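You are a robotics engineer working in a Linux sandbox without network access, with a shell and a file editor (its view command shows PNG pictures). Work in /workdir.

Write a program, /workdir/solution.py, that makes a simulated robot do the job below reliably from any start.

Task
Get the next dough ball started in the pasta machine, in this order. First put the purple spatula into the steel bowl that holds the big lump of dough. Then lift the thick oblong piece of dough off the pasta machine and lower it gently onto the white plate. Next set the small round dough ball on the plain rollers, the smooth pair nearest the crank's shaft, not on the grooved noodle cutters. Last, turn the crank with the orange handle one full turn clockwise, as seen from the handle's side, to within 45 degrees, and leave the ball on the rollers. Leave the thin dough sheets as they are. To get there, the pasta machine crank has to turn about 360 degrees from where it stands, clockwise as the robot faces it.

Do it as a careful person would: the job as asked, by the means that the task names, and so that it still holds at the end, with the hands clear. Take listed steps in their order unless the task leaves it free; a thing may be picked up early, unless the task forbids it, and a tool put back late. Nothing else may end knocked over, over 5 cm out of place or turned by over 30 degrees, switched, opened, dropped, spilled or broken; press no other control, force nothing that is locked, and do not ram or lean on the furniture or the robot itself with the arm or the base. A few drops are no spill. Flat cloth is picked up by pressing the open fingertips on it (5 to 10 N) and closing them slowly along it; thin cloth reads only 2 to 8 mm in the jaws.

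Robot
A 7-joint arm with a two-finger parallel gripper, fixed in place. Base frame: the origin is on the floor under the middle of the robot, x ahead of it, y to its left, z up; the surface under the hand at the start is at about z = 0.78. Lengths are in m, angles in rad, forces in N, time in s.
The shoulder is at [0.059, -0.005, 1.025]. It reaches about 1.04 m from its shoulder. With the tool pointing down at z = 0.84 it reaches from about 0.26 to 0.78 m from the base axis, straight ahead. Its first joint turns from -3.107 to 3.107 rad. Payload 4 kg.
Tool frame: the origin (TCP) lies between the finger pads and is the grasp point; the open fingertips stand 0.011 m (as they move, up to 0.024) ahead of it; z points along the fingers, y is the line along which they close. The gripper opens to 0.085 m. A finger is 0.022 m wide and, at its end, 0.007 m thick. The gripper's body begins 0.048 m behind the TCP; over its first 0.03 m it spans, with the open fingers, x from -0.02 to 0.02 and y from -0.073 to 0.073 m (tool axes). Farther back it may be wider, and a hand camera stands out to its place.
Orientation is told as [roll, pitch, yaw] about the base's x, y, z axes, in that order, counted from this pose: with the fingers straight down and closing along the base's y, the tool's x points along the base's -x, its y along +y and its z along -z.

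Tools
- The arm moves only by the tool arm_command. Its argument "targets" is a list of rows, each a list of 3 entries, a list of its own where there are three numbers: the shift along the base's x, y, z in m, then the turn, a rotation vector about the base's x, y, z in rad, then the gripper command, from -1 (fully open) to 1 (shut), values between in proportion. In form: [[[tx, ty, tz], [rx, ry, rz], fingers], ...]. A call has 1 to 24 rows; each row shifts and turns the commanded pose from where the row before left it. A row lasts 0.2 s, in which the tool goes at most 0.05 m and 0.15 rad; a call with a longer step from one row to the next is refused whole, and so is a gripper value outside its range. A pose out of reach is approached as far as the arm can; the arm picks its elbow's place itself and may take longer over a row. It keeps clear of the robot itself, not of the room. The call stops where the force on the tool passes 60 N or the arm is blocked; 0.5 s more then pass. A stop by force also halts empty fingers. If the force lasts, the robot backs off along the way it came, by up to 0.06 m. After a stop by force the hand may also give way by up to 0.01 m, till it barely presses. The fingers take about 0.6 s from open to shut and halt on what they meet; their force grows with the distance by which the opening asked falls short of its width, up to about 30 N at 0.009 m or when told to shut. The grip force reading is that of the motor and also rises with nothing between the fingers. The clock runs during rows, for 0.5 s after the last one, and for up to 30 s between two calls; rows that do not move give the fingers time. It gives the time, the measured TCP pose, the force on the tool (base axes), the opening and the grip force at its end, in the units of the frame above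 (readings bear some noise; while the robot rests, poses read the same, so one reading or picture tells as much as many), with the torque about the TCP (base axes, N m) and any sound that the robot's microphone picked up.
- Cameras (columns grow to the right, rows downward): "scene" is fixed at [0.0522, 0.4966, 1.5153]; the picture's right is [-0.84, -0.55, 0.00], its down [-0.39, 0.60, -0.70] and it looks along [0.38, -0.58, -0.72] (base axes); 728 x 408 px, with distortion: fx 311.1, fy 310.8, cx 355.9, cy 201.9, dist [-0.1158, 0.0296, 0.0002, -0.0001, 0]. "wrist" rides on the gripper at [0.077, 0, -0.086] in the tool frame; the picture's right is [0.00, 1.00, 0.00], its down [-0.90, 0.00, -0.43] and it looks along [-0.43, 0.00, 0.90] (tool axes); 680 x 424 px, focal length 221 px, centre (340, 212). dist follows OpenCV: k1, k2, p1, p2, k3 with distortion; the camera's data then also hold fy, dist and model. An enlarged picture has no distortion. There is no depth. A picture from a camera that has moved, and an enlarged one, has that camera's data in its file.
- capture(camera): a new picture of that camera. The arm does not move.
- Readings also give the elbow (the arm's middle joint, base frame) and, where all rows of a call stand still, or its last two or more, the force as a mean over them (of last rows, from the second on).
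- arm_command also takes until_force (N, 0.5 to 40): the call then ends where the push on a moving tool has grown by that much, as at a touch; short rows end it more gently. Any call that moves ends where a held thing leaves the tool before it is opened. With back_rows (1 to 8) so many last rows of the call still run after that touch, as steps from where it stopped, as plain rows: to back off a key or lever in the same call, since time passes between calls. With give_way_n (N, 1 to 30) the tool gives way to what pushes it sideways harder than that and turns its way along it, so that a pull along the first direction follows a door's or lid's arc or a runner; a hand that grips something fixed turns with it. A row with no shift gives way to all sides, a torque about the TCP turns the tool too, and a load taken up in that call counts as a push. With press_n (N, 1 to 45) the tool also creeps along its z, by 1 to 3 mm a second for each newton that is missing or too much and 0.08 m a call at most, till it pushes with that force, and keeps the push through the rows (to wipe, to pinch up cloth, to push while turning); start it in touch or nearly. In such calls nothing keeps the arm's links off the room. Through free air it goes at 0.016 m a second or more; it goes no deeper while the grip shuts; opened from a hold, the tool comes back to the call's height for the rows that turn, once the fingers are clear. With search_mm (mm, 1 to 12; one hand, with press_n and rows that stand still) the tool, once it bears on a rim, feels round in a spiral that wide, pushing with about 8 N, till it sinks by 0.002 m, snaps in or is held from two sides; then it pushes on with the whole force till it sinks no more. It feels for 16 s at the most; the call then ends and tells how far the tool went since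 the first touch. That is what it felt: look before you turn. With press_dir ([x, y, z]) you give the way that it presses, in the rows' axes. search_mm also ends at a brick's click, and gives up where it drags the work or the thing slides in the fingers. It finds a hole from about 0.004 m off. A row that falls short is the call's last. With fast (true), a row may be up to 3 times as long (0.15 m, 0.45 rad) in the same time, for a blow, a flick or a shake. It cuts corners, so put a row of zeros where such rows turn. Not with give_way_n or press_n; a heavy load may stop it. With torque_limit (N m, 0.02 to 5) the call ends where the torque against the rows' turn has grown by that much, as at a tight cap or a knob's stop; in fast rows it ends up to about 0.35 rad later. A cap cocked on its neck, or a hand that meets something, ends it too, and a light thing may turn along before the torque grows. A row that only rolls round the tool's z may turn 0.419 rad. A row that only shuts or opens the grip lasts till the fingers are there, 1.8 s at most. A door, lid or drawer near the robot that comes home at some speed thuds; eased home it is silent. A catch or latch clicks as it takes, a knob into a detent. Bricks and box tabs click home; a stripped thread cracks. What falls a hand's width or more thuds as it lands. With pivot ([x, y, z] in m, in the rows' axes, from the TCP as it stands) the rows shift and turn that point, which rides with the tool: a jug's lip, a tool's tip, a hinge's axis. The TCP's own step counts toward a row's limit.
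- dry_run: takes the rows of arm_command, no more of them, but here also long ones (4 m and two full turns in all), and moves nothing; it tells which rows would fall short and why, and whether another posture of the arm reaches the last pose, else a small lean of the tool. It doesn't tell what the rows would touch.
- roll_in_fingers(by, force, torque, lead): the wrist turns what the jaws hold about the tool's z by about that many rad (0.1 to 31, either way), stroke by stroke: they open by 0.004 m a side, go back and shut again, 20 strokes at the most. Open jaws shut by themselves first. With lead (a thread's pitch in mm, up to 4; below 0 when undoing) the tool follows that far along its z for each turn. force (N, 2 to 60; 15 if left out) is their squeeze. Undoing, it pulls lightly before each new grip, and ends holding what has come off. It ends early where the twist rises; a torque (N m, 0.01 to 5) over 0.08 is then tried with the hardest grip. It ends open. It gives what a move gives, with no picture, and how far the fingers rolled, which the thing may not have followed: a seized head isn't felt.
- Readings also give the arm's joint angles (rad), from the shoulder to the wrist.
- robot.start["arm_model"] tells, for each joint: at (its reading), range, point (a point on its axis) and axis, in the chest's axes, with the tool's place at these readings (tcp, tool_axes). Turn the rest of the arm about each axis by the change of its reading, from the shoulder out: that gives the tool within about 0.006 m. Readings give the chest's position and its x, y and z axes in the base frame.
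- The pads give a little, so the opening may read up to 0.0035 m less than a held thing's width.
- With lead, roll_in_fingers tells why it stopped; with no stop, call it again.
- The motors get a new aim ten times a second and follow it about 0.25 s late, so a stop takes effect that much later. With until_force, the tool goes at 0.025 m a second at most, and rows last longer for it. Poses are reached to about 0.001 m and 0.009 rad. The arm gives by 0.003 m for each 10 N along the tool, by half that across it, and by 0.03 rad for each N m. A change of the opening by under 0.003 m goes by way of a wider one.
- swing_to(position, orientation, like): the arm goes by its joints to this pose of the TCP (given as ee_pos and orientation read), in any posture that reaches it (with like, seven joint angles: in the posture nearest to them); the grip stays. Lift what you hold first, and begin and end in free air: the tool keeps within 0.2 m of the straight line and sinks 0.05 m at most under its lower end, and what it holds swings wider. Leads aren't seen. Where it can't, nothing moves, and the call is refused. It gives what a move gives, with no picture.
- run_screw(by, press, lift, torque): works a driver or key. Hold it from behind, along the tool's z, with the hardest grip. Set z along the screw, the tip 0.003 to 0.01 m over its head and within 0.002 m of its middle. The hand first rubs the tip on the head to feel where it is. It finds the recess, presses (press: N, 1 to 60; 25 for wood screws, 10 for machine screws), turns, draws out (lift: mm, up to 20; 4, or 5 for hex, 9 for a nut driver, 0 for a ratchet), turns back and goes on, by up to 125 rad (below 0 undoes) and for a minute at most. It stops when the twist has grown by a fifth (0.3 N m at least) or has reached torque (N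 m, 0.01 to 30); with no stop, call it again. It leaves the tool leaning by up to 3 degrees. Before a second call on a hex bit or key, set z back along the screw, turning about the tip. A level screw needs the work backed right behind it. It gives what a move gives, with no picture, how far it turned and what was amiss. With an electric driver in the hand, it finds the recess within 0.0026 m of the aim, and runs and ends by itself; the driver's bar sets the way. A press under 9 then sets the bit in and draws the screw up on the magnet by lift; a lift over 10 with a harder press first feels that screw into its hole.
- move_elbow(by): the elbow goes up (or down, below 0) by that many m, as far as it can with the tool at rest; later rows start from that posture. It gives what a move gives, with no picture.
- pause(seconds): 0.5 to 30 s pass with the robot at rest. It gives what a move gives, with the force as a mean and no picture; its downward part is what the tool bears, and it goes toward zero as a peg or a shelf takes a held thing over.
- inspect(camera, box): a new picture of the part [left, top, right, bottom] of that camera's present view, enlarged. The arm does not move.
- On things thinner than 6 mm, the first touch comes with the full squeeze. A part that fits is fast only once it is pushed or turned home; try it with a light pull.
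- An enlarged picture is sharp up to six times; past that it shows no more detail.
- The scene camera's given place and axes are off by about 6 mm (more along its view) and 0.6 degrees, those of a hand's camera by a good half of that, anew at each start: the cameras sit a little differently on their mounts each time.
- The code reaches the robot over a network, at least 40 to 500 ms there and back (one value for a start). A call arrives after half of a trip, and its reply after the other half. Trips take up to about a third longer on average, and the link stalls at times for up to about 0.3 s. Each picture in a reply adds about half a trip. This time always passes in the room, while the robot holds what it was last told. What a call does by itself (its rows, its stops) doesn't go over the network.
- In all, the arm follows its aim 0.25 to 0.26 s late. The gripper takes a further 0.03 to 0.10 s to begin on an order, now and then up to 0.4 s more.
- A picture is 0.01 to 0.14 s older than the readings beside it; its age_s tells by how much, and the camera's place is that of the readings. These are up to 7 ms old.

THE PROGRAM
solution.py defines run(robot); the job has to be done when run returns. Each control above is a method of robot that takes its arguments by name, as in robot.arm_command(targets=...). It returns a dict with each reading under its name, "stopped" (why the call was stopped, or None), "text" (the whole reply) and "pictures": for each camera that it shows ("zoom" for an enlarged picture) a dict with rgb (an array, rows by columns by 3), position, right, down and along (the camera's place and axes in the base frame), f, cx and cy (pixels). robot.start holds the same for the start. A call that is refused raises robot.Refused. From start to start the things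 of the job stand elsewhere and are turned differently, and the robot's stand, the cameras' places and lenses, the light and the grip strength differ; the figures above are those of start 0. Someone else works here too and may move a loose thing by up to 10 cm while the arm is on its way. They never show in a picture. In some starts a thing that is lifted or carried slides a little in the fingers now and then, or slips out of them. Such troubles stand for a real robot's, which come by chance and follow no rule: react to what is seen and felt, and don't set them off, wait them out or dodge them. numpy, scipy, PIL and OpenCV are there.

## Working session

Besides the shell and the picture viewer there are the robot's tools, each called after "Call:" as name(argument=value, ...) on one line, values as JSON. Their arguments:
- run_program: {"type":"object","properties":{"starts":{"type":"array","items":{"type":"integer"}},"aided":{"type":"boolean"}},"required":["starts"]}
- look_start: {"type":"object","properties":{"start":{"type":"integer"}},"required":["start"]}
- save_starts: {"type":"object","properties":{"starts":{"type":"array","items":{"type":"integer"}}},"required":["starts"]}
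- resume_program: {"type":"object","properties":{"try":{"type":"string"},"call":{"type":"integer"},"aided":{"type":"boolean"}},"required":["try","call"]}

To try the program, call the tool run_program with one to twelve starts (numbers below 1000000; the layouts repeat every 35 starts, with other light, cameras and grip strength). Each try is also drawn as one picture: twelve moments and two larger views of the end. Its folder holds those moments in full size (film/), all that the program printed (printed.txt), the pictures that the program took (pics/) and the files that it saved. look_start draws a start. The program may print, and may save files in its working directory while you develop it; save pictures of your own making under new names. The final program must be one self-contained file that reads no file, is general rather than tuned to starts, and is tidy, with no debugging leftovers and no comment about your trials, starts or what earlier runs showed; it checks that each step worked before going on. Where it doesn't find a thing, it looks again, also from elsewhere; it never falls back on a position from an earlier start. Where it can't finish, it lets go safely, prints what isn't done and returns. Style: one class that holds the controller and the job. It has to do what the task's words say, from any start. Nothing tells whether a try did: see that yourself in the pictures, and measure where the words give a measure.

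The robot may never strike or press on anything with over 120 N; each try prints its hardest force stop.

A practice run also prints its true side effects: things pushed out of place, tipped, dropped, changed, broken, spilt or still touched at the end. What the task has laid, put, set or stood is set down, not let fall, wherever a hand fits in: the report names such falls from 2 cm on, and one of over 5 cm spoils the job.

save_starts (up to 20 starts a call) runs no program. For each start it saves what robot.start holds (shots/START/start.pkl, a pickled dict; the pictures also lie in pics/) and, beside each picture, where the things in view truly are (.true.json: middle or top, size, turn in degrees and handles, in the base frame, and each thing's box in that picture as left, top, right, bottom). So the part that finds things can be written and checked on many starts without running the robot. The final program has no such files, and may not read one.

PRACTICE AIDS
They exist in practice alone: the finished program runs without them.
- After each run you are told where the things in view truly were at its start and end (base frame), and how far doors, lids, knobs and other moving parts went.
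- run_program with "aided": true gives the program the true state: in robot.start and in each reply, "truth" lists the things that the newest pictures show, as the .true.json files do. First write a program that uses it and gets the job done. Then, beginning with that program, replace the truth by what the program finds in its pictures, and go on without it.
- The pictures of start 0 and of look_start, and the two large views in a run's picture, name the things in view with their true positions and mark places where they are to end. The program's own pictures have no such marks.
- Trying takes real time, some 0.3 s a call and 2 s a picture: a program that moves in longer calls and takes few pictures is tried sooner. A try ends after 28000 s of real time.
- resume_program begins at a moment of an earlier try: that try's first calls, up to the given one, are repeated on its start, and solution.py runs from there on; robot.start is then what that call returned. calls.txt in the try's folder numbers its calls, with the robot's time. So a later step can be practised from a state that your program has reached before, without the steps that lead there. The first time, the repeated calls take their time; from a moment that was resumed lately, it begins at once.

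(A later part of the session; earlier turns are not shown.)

```bash
cd /workdir && cat src/20_views.py src/30_find.py
```

```text
    # ---- Pictures ----

    @staticmethod
    def colour_cast(pictures):
        """How far a camera leans from blue to red, read off the green wall and cloth."""
        pixels = np.concatenate([picture["rgb"][::3, ::3].reshape(-1, 3) for picture in pictures])
        red, green, blue = np.log(pixels.T + 8.0)
        leans = (red - blue)[(green - np.maximum(red, blue) > 0.2) & (green > np.log(70))]
        return float(np.median(leans)) if len(leans) else 0.0

    def view(self, picture, on_hand=True):
        """A picture as balanced log colours, with its camera corrected for the mount's error."""
        u, _, vt = np.linalg.svd(np.c_[picture["right"], picture["down"], picture["along"]])
        axes, pos = u @ vt, np.array(picture["position"], float)
        if on_hand:
            pos, axes = pos + axes @ self.mount_error[:3], axes @ turn(self.mount_error[3:])
        cast = self.cast if on_hand else self.colour_cast([picture])
        smooth = cv2.GaussianBlur(np.float32(picture["rgb"]), (0, 0), 0.8)
        red, green, blue = cv2.split(np.log((smooth + 8) / 255))
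        return SimpleNamespace(
            grey=cv2.cvtColor(picture["rgb"], cv2.COLOR_RGB2GRAY), pos=pos, axes=axes,
            light=green, redness=red - green - cast / 2, warmth=red - blue - cast,
            focal=np.array([picture["f"], picture.get("fy", picture["f"])]),
            centre=np.array([picture["cx"], picture["cy"]]) - 0.5,
            dist=np.array(picture.get("dist", np.zeros(5)), float),
            jaws=self.width / OPEN if on_hand else None)

    @staticmethod
    def coloured(view, colour):
        """The pixels of a view that have a named colour."""
        light, redness, warmth = view.light, view.redness, view.warmth
        if colour == "purple":
            return (redness > 0.12) & (warmth < 0.05 + 0.33 * redness) & (light + redness > -1.2)
        if colour == "orange":
            return (warmth + np.maximum(redness, 0) > 0.95) & (redness > -0.3) & (light > -0.95)
        if colour == "white":
            return (abs(redness) < 0.2) & (abs(warmth) < 0.17) & (light > -0.55)
        return (warmth > 0.21) & (warmth < 0.85) & (redness < 0.14) & (light > -0.9)

    @staticmethod
    def slopes(view, points):
        local = (points - view.pos) @ view.axes
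        return np.clip(local[..., :2] / np.maximum(local[..., 2:], 1e-3), -2, 2)

    def project(self, view, points):
        slopes = self.slopes(view, points)
        r2 = (slopes ** 2).sum(-1, keepdims=True)
        return slopes * (1 + view.dist[0] * r2 + view.dist[1] * r2 ** 2) * view.focal + view.centre

    @staticmethod
    def rays(view, pixels):
        bent = (pixels - view.centre) / view.focal
        slopes = bent
        for _ in range(6 if view.dist.any() else 0):
            r2 = (slopes ** 2).sum(-1, keepdims=True)
            slopes = bent / (1 + view.dist[0] * r2 + view.dist[1] * r2 ** 2)
        return unit(np.c_[slopes, np.ones(len(slopes))]) @ view.axes.T

    def seen(self, view, points):
        """Which points lie in a view and are not hidden by the fingers."""
        pixels = self.project(view, points)
        inside = ((pixels >= 0) & (pixels <= np.array(view.grey.shape[::-1]) - 1)).all(-1)
        if view.jaws is None:
            return inside
        slopes = self.slopes(view, points)
        aside, low = abs(slopes[..., 0]) - 0.33 * view.jaws, slopes[..., 1]
        return inside & (low < np.where(aside < -0.02, 0.6, 0.065 + 0.5 * np.maximum(aside - 0.08, 0)))

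    def sample(self, view, image, points):
        """An image of a view read where some points appear in it."""
        pixels = self.project(view, points)
        return ndimage.map_coordinates(np.float32(image), [pixels[..., 1], pixels[..., 0]],
                                       order=1, mode="nearest")

    def share(self, views, colour, points):
        """For each point, the share of the views that see it in which it has a colour."""
        seen = [self.seen(view, points) for view in views]
        hits = [s * self.sample(view, self.coloured(view, colour), points) for s, view in zip(seen, views)]
        return sum(hits) / np.maximum(sum(seen), 1)

    def photo(self):
        return self.robot.capture(camera="wrist")["pictures"]["wrist"]

    def look(self):
        return self.view(self.photo())

    def close_up(self, point, radius):
        """An enlarged hand camera picture of what lies within a radius of a point."""
        frame = self.view(self.robot.start["pictures"]["wrist"])
        height, width = frame.grey.shape
        frame.pos, frame.axes = self.pos + self.axes @ CAMERA_AT, self.axes @ self.camera_axes
        pixels = self.project(frame, point + radius * np.r_[frame.axes.T, -frame.axes.T])
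        low = np.clip(pixels.min(0), 0, [width - 40, height - 40])
        high = np.clip(pixels.max(0), low + 40, [width, height])
        reply = self.robot.inspect(camera="wrist", box=[int(v) for v in (*low, *high)])
        return self.view(reply["pictures"]["zoom"])

    def calibrate(self, pictures):
        """Fit the hand camera's mount and the table's height to features seen from several poses."""
        self.mount_error, self.cast = np.zeros(6), self.colour_cast(pictures)
        sift = cv2.SIFT_create(contrastThreshold=0.015, enable_precise_upscale=True)
        views, marks, looks, pairs = [self.view(picture) for picture in pictures], [], [], []
        for view in views:
            keys, patterns = sift.detectAndCompute(view.grey, None)
            marks.append(self.rays(view, np.array([key.pt for key in keys])) @ view.axes)
            looks.append(np.sqrt(patterns / patterns.sum(1, keepdims=True)))
        for i, j in itertools.combinations(range(len(views)), 2):
            pairs += [(i, j, marks[i][best.queryIdx], marks[j][best.trainIdx])
                      for best, second in cv2.BFMatcher().knnMatch(looks[i], looks[j], 2)
                      if best.distance < 0.78 * second.distance]
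        one, other, mark, other_mark = map(np.array, zip(*pairs))
        places, axes = np.array([v.pos for v in views]), np.array([v.axes for v in views])

        def crossings(error):
            """Of each pair of rays: the miss in pixels, the nearer range, the angle, the height."""
            origins, turned = places + axes @ error[:3], axes @ turn(error[3:])
            a = np.einsum("nij,nj->ni", turned[one], mark)
            b = np.einsum("nij,nj->ni", turned[other], other_mark)
            base, normal = origins[other] - origins[one], np.cross(a, b)
            angle = np.linalg.norm(normal, axis=1) + 1e-9
            far_a, far_b = ((np.cross(base, ray) * normal).sum(1) / angle ** 2 for ray in (b, a))
            miss = (base * normal).sum(1) / angle / (np.hypot(far_a, far_b) + 1e-9) * views[0].focal[0]
            return miss, np.minimum(far_a, far_b), angle, origins[one, 2] + far_a * a[:, 2]

        error = np.zeros(6)
        miss, distance, angle, _ = crossings(error)
        usable = (abs(miss) < 12) & (distance > 0.15) & (distance < 1.5) & (angle > 0.05)
        for scale in (3, 1, 0.4, 0.3):
            error = least_squares(lambda e: np.r_[crossings(e)[0][usable], 60 * e], error,
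                                  loss="cauchy", f_scale=scale, x_scale=0.003).x
        self.mount_error = error
        miss, _, angle, height = crossings(error)
        height = height[usable & (abs(miss) < 0.8) & (angle > 0.25) & (abs(height - self.table) < 0.05)]
        if len(height) > 30:
            near = abs(height[:, None] - height) < 0.004
            self.table = float(np.median(height[near[near.sum(1).argmax()]]))

    # ---- Finding things ----

    def patches(self, view, colour, least=30):
        """The rays and mean redness of each whole patch of a colour in a view."""
        mask = cv2.morphologyEx(np.uint8(self.coloured(view, colour)), cv2.MORPH_CLOSE, np.ones((5, 5)))
        count, labels, stats, _ = cv2.connectedComponentsWithStats(mask)
        for label in 1 + np.flatnonzero(stats[1:count, cv2.CC_STAT_AREA] >= least):
            rows, columns = np.nonzero(labels == label)
            yield self.rays(view, np.c_[columns, rows]), view.redness[rows, columns].mean()

    @staticmethod
    def outline(view, rays, height):
        """A patch as it would lie at a height: its middle, long direction, length and width."""
        if rays[:, 2].max() > -0.2 or view.pos[2] < height + 0.03:
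            return None
        points = view.pos + rays * (height - view.pos[2]) / rays[:, 2:]
        areas = (rays @ view.axes[:, 2] / -rays[:, 2]) ** 3
        middle = np.average(points, 0, areas)
        along = np.r_[np.linalg.eigh(np.cov(points[:, :2].T, aweights=areas))[1][:, 1], 0]
        s, t = (points - middle) @ along, (points - middle) @ np.cross(UP, along)
        return SimpleNamespace(eye=view.pos, middle=middle, along=along, s=s, t=t,
                               length=np.ptp(s), width=np.ptp(t))

    def find_spatula(self, views):
        """The spatula's middle and the direction from there to its handle's end, or None."""
        sights = []
        for view in views:
            for rays, _ in self.patches(view, "purple", 100):
                shape = self.outline(view, rays, self.table + 0.006)
                if shape is None or not (0.2 < shape.length < 0.55 and shape.width > 0.03):
                    continue
                share = (shape.s - shape.s.min()) / shape.length
                if shape.t[share > 0.6].std() > shape.t[share < 0.4].std():
                    share = 1 - share
                stem = (share > 0.55) & (share < 0.95)
                line = np.polyfit(shape.s[stem], shape.t[stem], 1)
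                ends = [shape.middle + s * shape.along + np.polyval(line, s) * np.cross(UP, shape.along)
                        for s in shape.s[[share.argmin(), share.argmax()]]]
                sights.append((view.pos, np.array(ends)))
        poses = [(0.008, ends) for _, ends in sights]
        for one, other in itertools.combinations(sights, 2):
            eyes = np.array([one[0], other[0]])
            if np.linalg.norm(eyes[0] - eyes[1]) > 0.05:
                rays = unit(np.stack([one[1], other[1]], 1) - eyes)
                ends = np.array([meet(eyes, pair) for pair in rays])
                poses.append((np.linalg.norm(np.cross(ends[:, None] - eyes, rays), axis=-1).max(), ends))
        poses = [(doubt + abs(np.linalg.norm(ends[1] - ends[0]) - SPATULA_LENGTH) / 2, ends)
                 for doubt, ends in poses if ends[:, 2].min() > self.table - 0.02]
        doubt, ends = min(poses, key=lambda pose: pose[0], default=(1, None))
        return (ends.mean(0), unit(ends[1] - ends[0])) if doubt < 0.016 else None

    def ring_score(self, views, channel, centres, radius, gap, sphere):
        """How fully a channel drops outward across a circle about each centre, at most 1."""
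        angles = np.linspace(0, 2 * np.pi, 32, endpoint=False)
        total, count = 0, 10
        for view in views:
            spokes = heading(angles)
            if sphere:
                sight = unit(centres - view.pos)[:, None]
                side = unit(np.cross(sight, view.axes[:, 0]))
                spokes = spokes[:, :1] * side + spokes[:, 1:2] * np.cross(sight, side)
            inner, outer = (centres[:, None] + (radius + d) * spokes for d in (-gap, gap))
            seen = self.seen(view, inner) & self.seen(view, outer)
            image = channel(view)
            drop = self.sample(view, image, inner) - self.sample(view, image, outer)
            total, count = total + (seen * drop / (abs(drop) + 0.1)).sum(1), count + seen.sum(1)
        return total / count

    def find_round(self, views, around, half, colour, channel, radius, sphere=False):
        """The centre of a round thing at the height of `around` and within `half` of it, or None."""
        cell = min(radius / 4, 0.01)
        grid = level_grid(around, half, cell)
        filled = ndimage.uniform_filter(self.share(views, colour, grid), int(radius / cell))
        centres = grid[filled > 0.25]
        for gap in (cell, 0.004, 0.0025):
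            if not len(centres):
                return None
            scores = self.ring_score(views, channel, centres, radius, gap, sphere)
            if gap == cell:
                self.last_score = scores.max()
            if gap == cell and scores.max() < 0.25:
                return None
            best = centres[scores.argmax()]
            weights = np.maximum(scores - 0.85 * scores.max(), 0) * (flat_distance(centres, best) < 2 * gap)
            found = np.average(centres, 0, weights + 1e-12)
            centres = level_grid(found, 1.5 * gap, gap / 4).reshape(-1, 3)
        return found

    def find_plate(self, views, around, half):
        around = around * FLAT + (self.table + PLATE_HEIGHT) * UP
        return self.find_round(views, around, half, "white", lambda v: v.light, PLATE_RADIUS)

    def find_bowl(self, views, around, half):
        around = around * FLAT + (self.table + BOWL_HEIGHT) * UP
        return self.find_round(views, around, half, "dough", lambda v: v.warmth, BOWL_RADIUS)

    def find_ball(self, views, around, half):
        return self.find_round(views, around, half, "dough", lambda v: v.warmth + v.light / 2,
                               BALL_RADIUS, sphere=True)

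    def find_oblongs(self, views, colour, length, width, redness=(-9, 9)):
        """Things of a colour and size over the table that two views agree on, likeliest first."""
        patches = [(view, rays) for view in views for rays, red in self.patches(view, colour)
                   if redness[0] < red < redness[1]]
        found = []
        for pair in itertools.combinations(patches, 2):
            eyes = np.array([view.pos for view, _ in pair])
            sights = unit(np.array([rays.mean(0) for _, rays in pair]))
            middle = meet(eyes, sights)
            miss = np.linalg.norm(np.cross(middle - eyes[0], sights[0]))
            if np.linalg.norm(np.cross(*sights)) < 0.15 or miss > 0.008 or not -0.02 < middle[2] - self.table < 0.22:
                continue
            shapes = [self.outline(view, rays, middle[2]) for view, rays in pair]
            if None not in shapes:
                misfit = miss + max(abs(s.length - length) + abs(s.width - width) for s in shapes)
                along = unit(shapes[0].along + shapes[1].along * np.sign(shapes[0].along @ shapes[1].along))
                found.append(SimpleNamespace(misfit=misfit, middle=middle, along=along))
        return sorted((f for f in found if f.misfit < 0.04), key=lambda f: f.misfit)

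    def find_handle(self, views):
        found = self.find_oblongs(views, "orange", 0.08, 0.025, (0.15, 9))
        return found[0] if found else None

    def edge_score(self, views, origin, yaw, offsets, gap):
        """How well the machine's long edges match some views, for each sideways offset."""
        frame = turn(yaw * UP)
        lines = np.linspace(-0.06, 0.06, 24)[:, None, None] * frame[:, 0] + MACHINE_EDGES @ frame[:, 1:].T
        points = origin + lines + np.reshape(offsets, (-1, 1, 1, 1)) * frame[:, 1]
        score = 0
        for view in views:
            image = view.light + view.redness / 2
            step = (self.sample(view, image, points + gap * frame[:, 1])
                    - self.sample(view, image, points - gap * frame[:, 1]))
            step = self.seen(view, points) * step / (abs(step) + 0.25)
            score = score + abs(step.reshape(len(points), 4, 6, -1).mean(2)).mean((1, 2))
        return score / len(views)

    def fit_machine(self, views, origin, yaw, half):
        """The origin and yaw near a guess at which the machine's edges match, or None."""
        offsets, yaws = np.arange(-half, half, 0.001), yaw + np.arange(-0.1, 0.101, 0.0125)
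        scores = np.array([self.edge_score(views, origin, y, offsets, 0.0012) for y in yaws])
        i, k = np.unravel_index(scores.argmax(), scores.shape)
        side = heading(yaws[i] + np.pi / 2)

        def pose(x):
            return origin + (offsets[k] + x[0] / 1000) * side + x[1] / 1000 * UP, yaws[i] + x[2] / 100

        fit = minimize(lambda x: 0.002 * x[1] ** 2 - self.edge_score(views, *pose(x), 0.0, 0.0007)[0],
                       np.zeros(3), method="Nelder-Mead",
                       options={"initial_simplex": np.r_[np.eye(3), [np.zeros(3)]], "xatol": 0.03})
        self.last_score = (-fit.fun, scores.max(), np.sort(scores.max(0)[abs(offsets - offsets[k]) > 0.003])[-1])
        return pose(fit.x) if -fit.fun > 0.3 else None
```

```bash
cd /workdir && cat src/40_plan.py src/50_look.py
```

```text
    # ---- Planning ----

    def lump_heights(self, views):
        """A map of the heights in the bowl, from the level at which the views' textures agree."""
        grid = level_grid(self.bowl * FLAT + self.table * UP, 0.116, 0.002)
        radii = flat_distance(grid, self.bowl)
        wall = np.interp(radii, *BOWL_WALL)
        textures = []
        for view in views:
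            size = view.focal[0] / np.linalg.norm(self.bowl - view.pos) / 1000
            grey = np.float32(view.grey)
            texture = cv2.GaussianBlur(grey, (0, 0), 0.8 * size) - cv2.GaussianBlur(grey, (0, 0), 4 * size)
            texture /= np.sqrt(cv2.GaussianBlur(texture ** 2, (0, 0), 4 * size) + 0.5)
            textures.append(texture * ~ndimage.binary_dilation(self.coloured(view, "purple"), iterations=4))
        levels, agreement = np.arange(0, 0.125, 0.002), []
        for level in levels:
            points = grid + level * UP
            seen = [self.seen(v, points) * self.sample(v, t, points) for v, t in zip(views, textures)]
            agreement.append(ndimage.gaussian_filter(sum(a * b for a, b in itertools.combinations(seen, 2)), 2.5))
        heights = ndimage.median_filter(levels[np.argmax(agreement, 0)], 7)
        lump = ndimage.gaussian_filter(self.share(views, "dough", grid + heights[..., None] * UP), 2) > 0.5
        lump = ndimage.binary_opening(lump & (radii < 0.102), iterations=4)
        hull = cv2.convexHull(np.argwhere(lump)[:, ::-1].astype(np.int32)) if lump.any() else None
        if hull is None:
            raise Mishap("no lump of dough is seen in the bowl")
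        return np.maximum(wall, heights * cv2.fillConvexPoly(np.zeros(lump.shape, np.uint8), hull, 1))

    def spatula_rest(self, heights, ahead):
        """Where the spatula lies deepest in the bowl: its middle and the way to its handle's end.

        The hand, whose camera is `ahead` (1) or behind (-1) on that way, must reach the place,
        and the handle must leave room over the plate and the ball.
        """
        blade = [(s, t) for s in np.arange(-0.122, -0.04, 0.01) for t in (-0.027, -0.013, 0, 0.013, 0.027)]
        stem = [(s, t) for s in np.arange(-0.04, 0.134, 0.005) for t in (-0.009, 0.009)]
        s, t = np.array([(-0.133, -0.015), (-0.133, 0.015)] + blade + stem).T
        way, aside, out, pitch = (a.reshape(-1, 1) for a in np.meshgrid(
            np.arange(0, 2 * np.pi, np.pi / 16), np.arange(-0.07, 0.071, 0.01),
            np.arange(0.015, 0.07, 0.01), np.arange(0.05, 0.5, 0.075)))
        points = (out + s * np.cos(pitch))[..., None] * heading(way) + (aside + t)[..., None] * heading(way + np.pi / 2)
        radii = np.linalg.norm(points, axis=-1)
        inside = ndimage.map_coordinates(heights, (points[..., :2].transpose(2, 0, 1) + 0.116) / 0.002, order=1)
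        level = (np.maximum(inside, np.interp(radii, *BOWL_WALL)) - s * np.sin(pitch)).max(1) + SPATULA_THICKNESS / 2
        middles = self.bowl * FLAT + (out * heading(way[:, 0]) + aside * heading(way[:, 0] + np.pi / 2))
        middles[:, 2] = self.table + level
        alongs = heading(way[:, 0]) * np.cos(pitch) + UP * np.sin(pitch)
        cost = level - 0.018 * alongs[:, 2] + 0.6 * np.maximum(flat_distance(middles, self.bowl) - 0.062, 0)
        cost += radii[:, s < -0.04].max(1) > 0.111
        cost += abs(wrap(way[:, 0] + np.pi * (ahead < 0) - self.azimuth(self.bowl))) > 2.7
        ends = middles + alongs * SPATULA_LENGTH / 2
        if self.plate is not None:
            cost += 0.3 * np.maximum(0.14 - flat_distance(ends, self.plate), 0)
        if self.ball is not None:
            cost += 0.3 * np.maximum(0.14 - flat_distance(ends, self.ball - 0.07 * heading(self.azimuth(self.ball))), 0)
        for best in np.argsort(cost)[:2000]:
            if self.in_reach(middles[best] + 0.09 * UP, self.spatula_axes(alongs[best], ahead)):
                return middles[best], alongs[best]
        raise Mishap("the bowl is out of reach")

    @staticmethod
    def spatula_axes(along, ahead):
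        """Tool axes for a grip across the spatula's handle from above."""
        across = unit(np.cross(-UP, ahead * along))
        return np.c_[ahead * along, across, np.cross(ahead * along, across)]

    def obstacles(self):
        """Points on the things that stand high enough to be in the hand's way."""
        circle = heading(np.linspace(0, 2 * np.pi, 48))
        points = [np.zeros((1, 3))]
        if self.bowl is not None:
            points += [self.bowl + 0.126 * circle, self.bowl + 0.118 * circle - 0.04 * UP,
                       self.bowl + 0.05 * circle + 0.015 * UP]
        if self.spatula is not None and self.spatula[0][2] > self.table + 0.04:
            points.append(self.spatula[0] + np.linspace(-0.5, 0.5, 20)[:, None] * SPATULA_LENGTH * self.spatula[1])
        if self.origin is not None:
            body = np.meshgrid(np.linspace(-0.09, 0.09, 10), np.linspace(-0.1, 0.05, 8), (-0.06, -0.02, 0.02))
            crank = np.linspace(SHAFT + (-0.1, 0, 0), self.handle + (0.045, 0, 0), 8)
            grip = self.handle + np.linspace((-0.04, 0.01, 0.01), (0.04, 0.01, 0.01), 5)
            points.append(self.on_machine(np.r_[np.stack(body, -1).reshape(-1, 3), crank, grip]))
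        return np.concatenate(points)

    def roomiest(self, poses, back):
        """The first of some poses that leaves the hand room, coming from `back` along the fingers."""
        obstacles, best, most = self.obstacles(), None, -np.inf
        for pos, axes in poses:
            if self.in_reach(pos, axes) and self.in_reach(pos - back * axes[:, 2], axes):
                centres = pos + (HAND_SPHERES[:, :3] - np.array([0, 0.03, 0.06])[:, None, None] * UP) @ axes.T
                room = (np.linalg.norm(centres[..., None, :] - obstacles, axis=-1).min(-1) - HAND_SPHERES[:, 3]).min()
                if room > most:
                    best, most = (pos, axes), room
                if room > 0.02:
                    break
        if best is None:
            raise Mishap("a place that the job needs is out of reach")
        return best

    def on_machine(self, local):
        return self.origin + np.asarray(local) @ self.frame.T

    # ---- Looking ----

    def tour(self, facing):
        """Hand camera pictures of the table from five poses about a direction."""
        pictures = []
        self.rise()
        for side, out, height, spin, lean in ((0, 0.42, 0.35, 0, 0.25), (-0.3, 0.45, 0.35, 1.3, 0.1),
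                                              (0.15, 0.5, 0.32, 0, 0.6), (0.5, 0.47, 0.35, -1.3, 0.1),
                                              (0.25, 0.33, 0.34, -0.2, -0.05)):
            way = facing + side
            pos = self.shoulder * FLAT + out * heading(way) + (self.table + height) * UP
            go = self.move if pictures or self.origin is not None else self.swing
            go(pos, tool_axes(way + spin, lean, way))
            pictures.append(self.photo())
        return pictures

    def look_at(self, point, radius, distance, sides=(-0.05, 0.05), spin=None):
        """Close-ups of a place from above, from poses side by side."""
        views = []
        spin = self.azimuth(point) if spin is None else spin
        for side in sorted(sides, key=lambda s: flat_distance(point - s * heading(spin - np.pi / 2), self.aim)):
            self.travel(*self.upright(point, spin, (0.055, side, distance)))
            views.append(self.close_up(point, radius))
        return views

    def table_middle(self):
        return self.shoulder * FLAT + 0.45 * heading(self.facing) + self.table * UP

    def search(self, name, find):
        """Look for a thing all over the table, turning further each time."""
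        for side in (0, 0.4, -0.4):
            found = find([self.view(picture) for picture in self.tour(self.facing + side)])
            if found is not None:
                return found
        raise Mishap(f"the {name} is nowhere to be seen")

    def survey(self):
        """Calibrate the hand camera and get a first idea of where everything is."""
        start = self.robot.start["pictures"]
        grid = level_grid(self.shoulder * FLAT + self.table * UP, 0.9, 0.01)
        views = [self.view(start["wrist"]), self.view(start["scene"], on_hand=False)]
        purple = ndimage.gaussian_filter(self.share(views, "purple", grid), 3)
        if purple.max() > 0.1:
            self.facing = self.azimuth(grid[np.unravel_index(purple.argmax(), purple.shape)]) + 0.1
        pictures = [start["wrist"]] + self.tour(self.facing)
        self.calibrate(pictures)
        views = [self.view(picture) for picture in pictures]
        self.spatula = self.find_spatula(views)
        self.plate = self.find_plate(views, self.table_middle(), 0.6)
        self.bowl = self.find_bowl(views, self.table_middle(), 0.6)
        self.ball = self.find_ball(views, self.table_middle() + BALL_RESTING * UP, 0.6)
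        self.locate_machine(self.find_handle(views) or self.search("crank's handle", self.find_handle))

    def locate_machine(self, handle):
        """Fit the machine's frame to its edges, starting from the crank's handle."""
        views = self.look_at(handle.middle, 0.07, 0.16, spin=self.facing)
        handle = self.find_handle(views) or handle
        yaw = bearing(handle.along * np.sign(handle.along @ heading(self.facing)))
        guess = (handle.middle + HANDLE_BACK * heading(yaw)) * FLAT + (self.table + ROLLER_HEIGHT) * UP
        guess -= 0.04 * heading(yaw + np.pi / 2)
        for radius, distance, half in ((0.17, 0.17, 0.12), (0.09, 0.13, 0.02)):
            views = self.look_at(guess, radius, distance, (-0.06, 0), yaw)
            fit = self.fit_machine(views, guess, yaw, half)
            if fit is None:
                raise Mishap("the pasta machine is not recognised")
            guess, yaw = fit
        self.frame = turn(yaw * UP)
        self.origin = guess + self.frame[:, 0] * (HANDLE_BACK - (guess - handle.middle) @ self.frame[:, 0])
        self.handle = (handle.middle - self.origin) @ self.frame
        if abs(np.linalg.norm((self.handle - SHAFT)[1:]) - CRANK_RADIUS) > 0.012:
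            self.origin = None
            raise Mishap("the crank's handle does not fit the pasta machine")

    def locate_spatula(self):
        for _ in range(2):
            if self.spatula is None:
                self.spatula = self.search("spatula", self.find_spatula)
            middle, along = self.spatula
            spin = bearing(along * np.sign(along @ heading(self.azimuth(middle))))
            self.spatula = self.find_spatula(self.look_at(middle, 0.25, 0.26, spin=spin))
            if self.spatula is not None:
                return self.spatula
        raise Mishap("the spatula is not made out")

    def locate_bowl(self, spin=None):
        """Find the bowl from close by and map the lump in it."""
        for _ in range(3):
            if self.bowl is None:
                self.bowl = self.search("bowl", lambda views: self.find_bowl(views, self.table_middle(), 0.6))
            expected = self.bowl
            views = self.look_at(expected - 0.02 * UP, 0.14, 0.17, (-0.06, 0, 0.06), spin)
            first, last = (self.find_bowl([view], expected, 0.13) for view in (views[0], views[-1]))
            self.bowl = last
            if first is not None and last is not None and max(flat_distance(last, first) * 5,
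                                                              flat_distance(last, expected)) < 0.03:
                return self.lump_heights(views)
        raise Mishap("the bowl is not made out")

    def locate_plate(self):
        for _ in range(2):
            if self.plate is None:
                self.plate = self.search("plate", lambda views: self.find_plate(views, self.table_middle(), 0.6))
            views = self.look_at(self.plate, 0.22, 0.22, (0,))
            self.plate = self.find_plate(views, self.plate, 0.13)
            if self.plate is not None:
                return views
        raise Mishap("the plate is not made out")

    def find_ball_anywhere(self, views):
        for height in (self.table + BALL_RESTING, self.on_machine(BALL_SEAT)[2]):
            found = self.find_ball(views, self.table_middle() * FLAT + height * UP, 0.6)
            if found is not None:
                return found
        return None

    def locate_ball(self):
        for _ in range(2):
            if self.ball is None:
                self.ball = self.search("ball", self.find_ball_anywhere)
            views = self.look_at(self.ball, 0.14, 0.22, (-0.04, 0.04))
            self.ball = self.find_ball(views, self.ball, 0.12)
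            if self.ball is not None:
                return self.ball
        raise Mishap("the ball is not made out")

    def piece_on_guide(self, views):
        """How far along the rollers the piece's middle is, if it leans on the guide sheet."""
        along = np.arange(-0.09, 0.09, 0.001)
        lines = [[(x, y, 0.0087 - 0.84 * y) for x in along] for y in (-0.026, -0.016, -0.006)]
        labels, count = ndimage.label(self.share(views, "dough", self.on_machine(lines)).mean(0) > 0.75)
        runs = [along[labels == label] for label in range(1, count + 1)]
        run = max(runs, key=len, default=[])
        return run.mean() if 55 < len(run) < 100 else None

    def find_piece(self, views):
        found = self.find_oblongs(views, "dough", 0.076, 0.04)
        return found[0] if found else None

    def read_crank(self):
        """Look at the crank's handle and bring the count of its turn up to date."""
        for distance in (0.2, 0.26):
            views = self.look_at(self.on_machine(SHAFT + (-HANDLE_BACK, 0.02, 0)), 0.15, distance,
                                 (-0.06, 0.02), bearing(self.frame[:, 0]))
            handle = self.find_handle(views)
            if handle is not None:
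                _, y, z = (handle.middle - self.origin) @ self.frame - SHAFT
                _, y0, z0 = self.handle - SHAFT
                self.turned += wrap(np.arctan2(z, y) - np.arctan2(z0, y0) - self.turned)
                return
        raise Mishap("the crank's handle is not made out")

    def holds_dough(self):
        points = self.pos + np.array([(0.012, y, z) for y in (-0.002, 0.002) for z in (0.02, 0.024)]) @ self.axes.T
        view = self.close_up(self.pos + 0.02 * self.axes[:, 2], 0.04)
        return self.sample(view, view.warmth, points).mean() > 0.2
```

```bash
cd /workdir && cat src/60_job.py; cat dev/debug.py; cat dev/build.sh dev/lg.sh dev/off.py
```

```text
    # ---- The spatula ----

    def move_spatula(self):
        heights = self.locate_bowl()
        middle, along = self.locate_spatula()
        lying = middle[2] < self.table + 0.015
        if lying:
            middle, along = middle * FLAT + (self.table + SPATULA_THICKNESS / 2) * UP, unit(along * FLAT)
        depth = tip_ahead(0.017) - 0.003
        grips = [(middle + out * along - depth * axes[:, 2], axes) for out in (0.005, 0.025)
                 for axes in (self.spatula_axes(along, 1), self.spatula_axes(along, -1))]
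        pos, axes = self.roomiest(grips, 0.1)
        ahead, held = np.sign(axes[:, 0] @ along), (middle - pos) @ axes
        rest, slope = self.spatula_rest(heights, ahead)

        self.opening = 0.045
        self.travel(pos - 0.04 * axes[:, 2], axes)
        stem = middle + np.linspace(-0.02, 0.1, 13)[:, None] * along * ahead
        if self.share([self.look()], "purple", stem).mean() < 0.8:
            raise Mishap("the spatula has been moved")
        if self.shift(0.04 * axes[:, 2], 0.005, until_force=4):
            self.shift(-0.004 * axes[:, 2])
        self.take(0.0)
        if not 0.01 < self.width < 0.026:
            raise Mishap("the fingers did not get the spatula's handle")
        self.shift(0.015 * UP, 0.005)
        self.spatula = middle, along
        self.rise(0.02)

        for _ in range(3):
            axes = self.spatula_axes(slope, ahead)
            self.travel(rest - axes @ held + 0.07 * UP, axes, 0.03)
            bowl = self.find_bowl([self.look()], self.bowl, 0.13)
            if bowl is not None and flat_distance(bowl, self.bowl) < 0.008:
                break
            self.bowl = self.bowl if bowl is None else bowl
            rest, slope = self.spatula_rest(self.locate_bowl(), ahead)
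        else:
            raise Mishap("the bowl is not made out")
        if self.width < 0.01:
            raise Mishap("the spatula has left the fingers")
        self.spatula = rest, slope
        self.set_down(0.11, 2.5, 0.032)

    def spatula_in_bowl(self):
        views = self.look_at(self.bowl, 0.24, 0.2)
        bowl = self.find_bowl(views, self.bowl, 0.13)
        self.bowl = self.bowl if bowl is None else bowl
        spatula = self.find_spatula(views)
        self.spatula = self.spatula if spatula is None else spatula
        if spatula is None or bowl is None:
            return False
        middle, along = spatula
        blade = middle - 0.09 * along
        return flat_distance(middle, bowl) < 0.1 and flat_distance(blade, bowl) < 0.11 and blade[2] < bowl[2] + 0.01

    # ---- The oblong piece ----

    def pinch_piece_on_guide(self, along):
        """Pinch the piece that leans on the guide sheet, with the hand tilted to match."""
        axes = turn(-0.384 * self.frame[:, 0]) @ tool_axes(bearing(self.frame[:, 0]))
        tips = self.on_machine((along, -0.02, GUIDE_EDGE[1] + GUIDE_SLOPE * (-0.02 - GUIDE_EDGE[0]) + 0.0055))
        self.opening = 0.044
        self.travel(tips - (tip_ahead(self.opening) + 0.04) * axes[:, 2], axes)
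        self.shift(0.04 * axes[:, 2], 0.008)
        self.grip(0.036)
        self.shift(0.008 * axes[:, 2], 0.001, until_force=3)
        self.take(0.01)
        self.shift(self.frame @ (0.003, -0.005, 0.012), 0.003)
        self.shift(0.04 * UP, 0.01)

    def pinch_loose_piece(self):
        """Pinch the piece across its width wherever it has come to lie."""
        piece = None
        if self.piece is not None:
            piece = self.find_piece(self.look_at(self.piece, 0.2, 0.2))
        piece = piece or self.search("oblong piece", self.find_piece)
        piece = self.find_piece(self.look_at(piece.middle, 0.1, 0.16)) or piece
        self.piece = piece.middle
        tips = piece.middle - min(0.012, piece.middle[2] - self.table - 0.002) * UP
        options = [tool_axes(bearing(way * piece.along), lean, self.azimuth(tips))
                   for lean in (0, 0.15, -0.15, 0.3, 0.45) for way in (1, -1)]
        pos, axes = self.roomiest([(tips - tip_ahead(0.01) * axes[:, 2], axes) for axes in options], 0.1)
        self.opening = 0.06
        self.travel(pos - 0.04 * axes[:, 2], axes)
        if self.shift(0.045 * axes[:, 2], 0.004, until_force=3):
            self.shift(-0.005 * axes[:, 2])
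        self.take(0.012)
        self.shift(0.04 * UP, 0.008)

    def move_piece(self):
        views = self.look_at(self.origin, 0.1, 0.13, (-0.06, 0), bearing(self.frame[:, 0]))
        along = self.piece_on_guide(views)
        if along is None:
            self.pinch_loose_piece()
        else:
            self.pinch_piece_on_guide(along)
        if not self.holds_dough():
            raise Mishap("the oblong piece is not in the fingers")
        if along is not None:
            self.travel(*self.upright(self.on_machine((along, 0.24, 0.085)), bearing(self.frame[:, 0])), 0.03)

        for height in (0.09, 0.04):
            for _ in range(3):
                if self.plate is None:
                    self.locate_plate()
                way = self.azimuth(self.plate)
                tips = self.plate * FLAT + (self.table + PLATE_FLOOR) * UP
                options = [tool_axes(way + spin, lean, way) for lean in (0, -0.1, 0.1, -0.2, 0.2, -0.3)
                           for spin in (0, 0.6, -0.6, 1.2, -1.2)]
                pos, axes = self.roomiest([(tips - tip_ahead(0.01) * axes[:, 2], axes) for axes in options], 0)
                if flat_distance(pos, self.aim) < 0.03:
                    self.move(pos + height * UP, axes, 0.02)
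                else:
                    self.travel(pos + height * UP, axes, 0.03)
                expected, self.plate = self.plate, self.find_plate([self.look()], self.plate, 0.13)
                if self.plate is not None and flat_distance(self.plate, expected) < 0.015:
                    break
            else:
                raise Mishap("the plate is not made out")
        if not self.holds_dough():
            raise Mishap("the oblong piece has left the fingers")
        self.set_down(0.06, 2, 0.05)

    def piece_on_plate(self):
        views = self.locate_plate()
        grid = level_grid(self.plate - 0.005 * UP, 0.1, 0.002)
        radii = flat_distance(grid, self.plate)[self.share(views, "dough", grid) > 0.5]
        return (radii < 0.08).sum() * 0.002 ** 2 > 0.001 and np.median(radii) < 0.06

    # ---- The ball ----

    def ball_grip(self, ball):
        way = self.azimuth(ball)
        options = [tool_axes(way + side + spin, lean, way + side) for lean in np.arange(0, 0.8, 0.05)
                   for side in (0, 0.25, -0.25, 0.5, -0.5, 0.75, -0.75, 1, -1) for spin in (0,)]
        if ball[2] > self.table + 0.08:
            options = [tool_axes(bearing(side * self.frame[:, 1])) for side in (1, -1)]
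        return self.roomiest([(ball - BALL_DEPTH * axes[:, 2], axes) for axes in options], 0.12)

    def move_ball(self):
        pos, axes = self.ball_grip(self.locate_ball())
        self.opening = 0.06
        self.travel(pos - 0.06 * axes[:, 2], axes)
        ball = self.find_ball([self.close_up(self.ball, 0.05)], self.ball, 0.02)
        if ball is None or flat_distance(ball, self.ball) > 0.01:
            raise Mishap("the ball has been moved")
        self.shift((ball - self.ball) / 2 + 0.03 * axes[:, 2], 0.01)
        if self.shift(0.03 * axes[:, 2], 0.004, until_force=3):
            self.shift(-0.003 * axes[:, 2])
        self.take(0.028)
        self.shift(-0.03 * axes[:, 2], 0.008)
        self.rise(0.02)
        if not self.holds_dough():
            raise Mishap("the ball is not in the fingers")

        seat = self.on_machine(BALL_SEAT)
        pos, axes = self.upright(seat + 0.05 * UP, bearing(self.frame[:, 1]), (0, 0, BALL_DEPTH))
        self.travel(pos, axes, 0.03)
        self.move(pos - 0.025 * UP, axes, 0.01)
        self.settle(pos - 0.025 * UP, axes)
        if not self.holds_dough():
            raise Mishap("the ball has left the fingers")
        self.ball = seat
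        self.set_down(0.035, 1.5, 0.05)

    def ball_on_rollers(self):
        seat = self.on_machine(BALL_SEAT)
        views = self.look_at(seat, 0.09, 0.13, (-0.04, 0.02), bearing(self.frame[:, 0]))
        ball = self.find_ball(views, seat, 0.08)
        if ball is None:
            return False
        self.ball = ball
        along, across, _ = abs((ball - seat) @ self.frame)
        return along < 0.055 and across < 0.008

    # ---- The crank ----

    def crank_pose(self, turned, tilt):
        """The hand on the handle at a turn of the crank, tilted about the handle."""
        shaft, side = self.frame[:, 0], self.frame[:, 1]
        grip = SHAFT + turn((turned, 0, 0)) @ (self.handle - SHAFT) - (0.008, 0, 0)
        return self.on_machine(grip), turn(tilt * shaft) @ turn(-0.2 * side) @ tool_axes(bearing(shaft))

    def turn_crank(self):
        """Turn the crank in strokes; the hand turns with the handle and takes a new grip for each."""
        self.read_crank()
        strokes = int(np.ceil(abs(2 * np.pi - self.turned) / 0.8))
        ends = np.linspace(self.turned, 2 * np.pi, strokes + 1)
        tilt = None
        self.opening = 0.05
        for begin, end in zip(ends, ends[1:]):
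            aside = (self.crank_pose(end, 0)[0] - self.origin) @ self.frame[:, 1]
            first = min(np.arcsin((aside + 0.09) / HAND_LENGTH), (end - begin) / 2) - (end - begin)
            if tilt is None:
                pos, axes = self.crank_pose(begin, first)
                self.travel(pos - 0.05 * axes[:, 2], axes)
                if self.shift(0.05 * axes[:, 2], 0.005, until_force=8):
                    raise Mishap("the fingers met something at the crank's handle")
            else:
                self.follow([self.crank_pose(begin, t) for t in np.linspace(tilt, first, 8)[1:]])
            self.grip(0.0)
            if not 0.015 < self.width < 0.03:
                raise Mishap("the fingers did not get the crank's handle")
            self.follow([self.crank_pose(begin + t, first + t) for t in np.linspace(0, end - begin, 11)[1:]])
            self.turned, tilt = end, first + end - begin
            self.grip(0.045)
        self.release(0.05)

    def crank_turned(self):
        self.read_crank()
        return abs(self.turned - 2 * np.pi) < 0.25

    # ---- The job ----

    def attempt(self, act, worked):
        """Do a step until a look shows that it has worked. False if it never does."""
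        for _ in range(TRIES):
            for part in (act, worked):
                try:
                    if part():
                        return True
                except Mishap as mishap:
                    print(f"Starting over: {mishap}.")
                    self.recover()
        return False

    def work(self):
        steps = [("find the pasta machine", self.survey, lambda: self.origin is not None),
                 ("put the spatula into the bowl", self.move_spatula, self.spatula_in_bowl),
                 ("lay the oblong piece on the plate", self.move_piece, self.piece_on_plate),
                 ("set the ball on the plain rollers", self.move_ball, self.ball_on_rollers),
                 ("turn the crank", self.turn_crank, self.crank_turned),
                 ("leave the ball on the rollers", self.keep_ball, self.ball_on_rollers)]
        try:
            while steps and self.attempt(*steps[0][1:]):
                steps.pop(0)
            self.travel(*self.upright(self.table_middle() + 0.3 * UP, self.facing))
        except (Mishap, self.robot.Refused) as trouble:
            print(f"Stopping: {trouble}.")
        print("Not done: " + "; ".join(step[0] for step in steps) + "." if steps else "The job is done.")

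    def keep_ball(self):
        if self.ball_on_rollers():
            return True
        return self.move_ball()


def run(robot):
    PastaJob(robot).work()


# ---- development logging ----
import pickle as _pickle, time as _time
_plain_run = run
def run(robot):
    log=open('log.txt','w',buffering=1); T={}; st={'n':0,'t':0,'depth':0}
    np.set_printoptions(suppress=True,precision=4,linewidth=200)
    def P(*a): print('%3d %5.1f '%(st['n'],st['t'])+'  '*st['depth']+' '.join(map(str,a)),file=log)
    def truth(r):
        for t in r.get('truth') or []:
            if t['name'] not in ('purple spatula','floury dough bowl','flattened dough piece','side plate','dough ball','pasta machine crank'): continue
            k='centre' if 'centre' in t else 'top'; o=T.get(t['name'])
            if o is None or np.linalg.norm(np.array(o[k])-t[k])>0.003 or abs(o.get('now',0)-t.get('now',0))>3:
                P('   TRUE',t['name'],t[k],t.get('yaw',''),t.get('tilt',''),t.get('now','')); T[t['name']]=t
    class R:
        def __getattr__(s,n):
            f=getattr(robot,n)
            if n in('start','Refused'): return f
            def g(**k):
                r=f(**k); st['n']+=1; st['t']=r.get('clock',st['t'])
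                if 'ee_pos' in r and (r.get('stopped') or k.get('until_force') or np.linalg.norm(r['contact_force'])>4 or r.get('sound') or 'heard' in r['text']):
                    P('   CALL',n,k.get('until_force',''),np.round(r['ee_pos'],4),'F',r['contact_force'],'w',r['width'],(r.get('stopped') or '')[-70:],r.get('sound',''))
                st['last']=r; truth(r)
                return r
            return g
    def short(v):
        if isinstance(v,np.ndarray): return str(v) if v.size<5 else f'<{v.shape}>'
        if isinstance(v,(tuple,list)): return '('+' '.join(short(x) for x in v[:3])+')'
        if isinstance(v,SimpleNamespace): return f'{v.middle} {v.along} {v.misfit:.3f}' if hasattr(v,'misfit') else 'view'
        return '%.4f'%v if isinstance(v,float) else str(v)
    def hook(name,enter):
        f=getattr(PastaJob,name)
        def g(self,*a,**k):
            if enter: P('>',name); st['depth']+=1
            try: r=f(self,*a,**k)
            except Exception as e:
                if enter: st['depth']-=1
                P('!',name,repr(e)[:200]); raise
            if enter: st['depth']-=1
            x=''
            if name in('find_plate','find_bowl','find_ball','fit_machine'): x=np.round(getattr(self,'last_score',0),2)
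            if name=='calibrate': x=(self.mount_error*1000,round(self.table,4),round(self.cast,2))
            if name in('take','release'): x=(self.pos,self.width,st['last'].get('finger_force'),st['last'].get('joint angles'))
            if name=='read_crank': x=np.degrees(self.turned).round(1)
            if name=='locate_machine': x=(self.origin,np.degrees(bearing(self.frame[:,0])).round(2),self.handle)
            if name=='roomiest': x=np.round([spin_and_tilt(r[1])[0],np.linalg.norm(spin_and_tilt(r[1])[1])],2)
            if r is not None or not enter or len(str(x)): P('=',name,short(r),str(x).replace('array','').replace('np.float64',''))
            return r
        setattr(PastaJob,name,g)
    for n in dir(PastaJob):
        if n.startswith(('locate_','move_','pinch_')) or n in('survey','search','recover','turn_crank','read_crank','spatula_in_bowl','piece_on_plate','ball_on_rollers','crank_turned'): hook(n,True)
        elif n in('find_spatula','find_plate','find_bowl','find_ball','find_handle','find_piece','fit_machine','calibrate','take','release','holds_dough','piece_on_guide','spatula_rest','roomiest'): hook(n,False)
    truth(robot.start)
    _plain_run(R())
#!/bin/bash
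cd /workdir
if [ "$1" = clean ]; then cat src/*.py > solution.py; else cat src/*.py dev/debug.py > solution.py; fi
python -c "import ast;ast.parse(open('solution.py').read())" && python -m pyflakes solution.py 2>/dev/null; wc -l solution.py
#!/bin/bash
# lg.sh rundir from-call to-call
grep -v "TRUE.*\(roller\|dial\|sheet\|strip\|lump\|tray\|packet\|tub\|lid\|bag\|basin\|flour \)" /workdir/runs/$1/log.txt | awk -v a=${2:-0} -v b=${3:-9999} '$1>=a && $1<=b' | sed 's/  */ /g; s/\[ /[/g; s/the commanded pose is now the measured one//' | cut -c1-170
import sys,glob,pickle,time; sys.path.insert(0,'/workdir/dev')
from mont import mont
from types import SimpleNamespace
exec(''.join(open(f).read() for f in sorted(glob.glob('/workdir/src/*.py'))))
np.set_printoptions(suppress=True,precision=4,linewidth=170)
STARTS=(1,4,5,8,10,11,13,15)
def load(s,cal=True):
    d=pickle.load(open(f'/workdir/runs/009_start{s}/data.pkl','rb'))
    j=PastaJob(SimpleNamespace(start=pickle.load(open(f'/workdir/shots/{s}/start.pkl','rb'))))
    f=f'/tmp/cal{s}.pkl'
    try: j.mount_error,j.cast,j.table=pickle.load(open(f,'rb'))
    except Exception:
        j.calibrate([d[f's{i}'] for i in range(6)]); pickle.dump((j.mount_error,j.cast,j.table),open(f,'wb'))
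    V={k:j.view(p) for k,p in d.items() if k!='scene'}
    return j,d,V,d['ba']['truth']
def paint(j,v,rgb):
    im=(rgb[...,::-1]*0.6).astype(np.uint8)
    for c,col in (('purple',(255,0,255)),('orange',(0,100,255)),('white',(255,255,255)),('dough',(0,255,255))):
        m=j.coloured(v,c); im[m]=im[m]*0.4+np.array(col)*0.6
    return im
```

View /workdir/runs/010_start0/film.png

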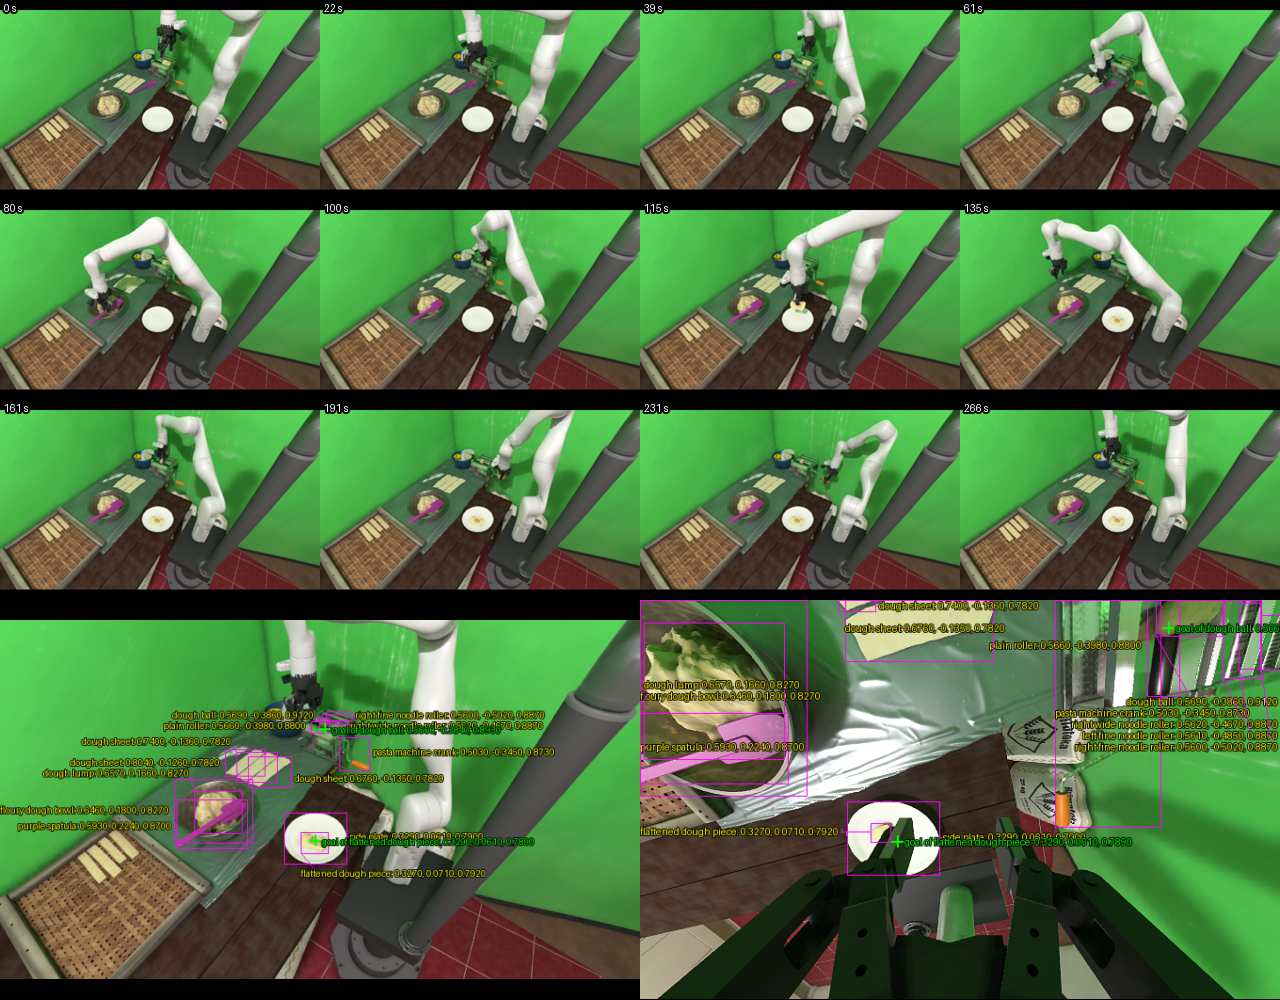

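```bash
cd /workdir && ls runs; ls runs/010_start9 runs/010_start9/film; dev/lg.sh 010_start9 25 80; cat runs/010_start9/calls.txt | sed -n 38,52p | cut -c1-250
```

```text
002_start0
003_start0
004_start0
005_start0
005_start2
005_start3
006_start2
007_start0
008_start105
008_start140
008_start175
008_start35
008_start70
009_start1
009_start10
009_start11
009_start13
009_start15
009_start4
009_start5
009_start8
010_start0
010_start1
010_start5
010_start9
runs/010_start9:
calls.txt
film
film.png
log.txt
pics
printed.txt
solution.py

runs/010_start9/film:
00_0s.png
01_14s.png
02_28s.png
03_42s.png
04_57s.png
05_69s.png
06_75s.png
07_87s.png
08_100s.png
09_118s.png
10_135s.png
11_146s.png
 28 44.3 = find_bowl [0.7327 0.1572 0.874 ] 0.57
 28 44.3 = find_bowl [0.7329 0.1571 0.874 ] 0.54
 28 44.3 = locate_bowl <(117, 117)> 
 28 44.3 > locate_spatula
 32 50.8 = find_spatula ([0.5307 -0.1382 0.7859] [-0.9784 -0.2065 -0.0038]) 
 32 50.8 = locate_spatula ([0.5307 -0.1382 0.7859] [-0.9784 -0.2065 -0.0038]) 
 32 50.8 = roomiest ([0.5258 -0.1392 0.8062] <(3, 3)>) [-2.93 0. ]
 32 50.8 = spatula_rest ([0.6929 0.1921 0.8764] [0. 0.9801 0.1987]) 
 39 66.2 CALL arm_command 4 [0.5253 -0.1412 0.8066] F [0.3, 0.2, -0.2] w 0.0454 
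 40 67.7 = take None (([0.5254, -0.1413, 0.8068]), 0.02, 24.9, [0.202, 0.833, 0.826, 1.707, -0.733, 0.944, -2.018])
 41 69.1 TRUE purple spatula [0.532, -0.139, 0.799] -168.0 0 
 42 71.2 CALL arm_command [0.5258 -0.1404 0.9398] F [-0.5, -0.9, 1.0] w 0.0002 e held thing left the tool;  
 42 71.2 TRUE purple spatula [0.523, -0.136, 0.784] -171.0 0 
 42 71.2 ! move_spatula Mishap('stopped in row 8: the held thing left the tool; ')
 42 71.2 > recover
 44 73.9 = release None (([0.5253, -0.1395, 0.9683]), 0.0196, 0.1, [0.291, 0.621, 0.991, 1.503, -0.529, 1.306, -2.178])
 45 75.3 > spatula_in_bowl
 50 82.9 = find_bowl [0.7324 0.1571 0.874 ] 0.69
 50 82.9 = find_spatula None 
 50 82.9 = spatula_in_bowl False 
 50 82.9 > move_spatula
 50 82.9 > locate_bowl
 56 86.5 = find_bowl [0.7329 0.1571 0.874 ] 0.54
 56 86.5 = find_bowl [0.7328 0.1572 0.874 ] 0.57
 56 86.5 = locate_bowl <(117, 117)> 
 56 86.5 > locate_spatula
 60 92.9 = find_spatula ([0.5219 -0.1363 0.7881] [-0.9868 -0.1609 -0.0178]) 
 60 92.9 = locate_spatula ([0.5219 -0.1363 0.7881] [-0.9868 -0.1609 -0.0178]) 
 60 92.9 = roomiest ([0.5169 -0.1371 0.8062] <(3, 3)>) [-2.98 0. ]
 60 92.9 = spatula_rest ([0.6928 0.1922 0.8763] [0. 0.9801 0.1987]) 
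 67 107.7 CALL arm_command 4 [0.5169 -0.1385 0.8081] F [-0.4, -0.1, -0.4] w 0.0449 
 68 109.8 = take None (([0.5174, -0.139 , 0.8083]), 0.0195, 24.7, [0.243, 0.843, 0.899, 1.74, -0.798, 0.969, -1.995])
 69 111.2 TRUE purple spatula [0.523, -0.138, 0.799] -171.0 0 
 70 113.2 TRUE purple spatula [0.522, -0.138, 0.934] -171.0 0 
 71 118.3 CALL arm_command [0.6024 0.0246 0.9614] F [-0.1, -1.0, -0.2] w 0.0 e held thing left the tool;  
 71 118.3 TRUE purple spatula [0.617, 0.035, 0.785] -43.0 1 
 71 118.3 ! move_spatula Mishap('stopped in row 22: the held thing left the tool; ')
 71 118.3 > recover
 73 121.1 = release None (([0.6011, 0.0214, 0.9915]), 0.0199, 0.2, [0.213, 0.604, 0.431, 1.237, -0.349, 1.363, -0.524])
 74 122.5 > spatula_in_bowl
 78 126.4 = find_bowl [0.7323 0.1572 0.874 ] 0.67
 78 126.4 = find_spatula ([0.6111 0.0287 0.787 ] [0.784 -0.6208 0. ]) 
 78 126.4 = spatula_in_bowl False 
 78 126.4 > move_spatula
 78 126.4 > locate_bowl
38 63.8 s capture
39 66.2 s arm_command
40 67.7 s arm_command
41 69.1 s arm_command
42 71.2 s arm_command
43 72.5 s arm_command
44 73.9 s arm_command
45 75.3 s arm_command
46 80.7 s arm_command
47 81.5 s arm_command
48 81.6 s inspect
49 82.9 s arm_command
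50 83.0 s inspect
51 84.2 s arm_command
52 84.3 s inspect
```

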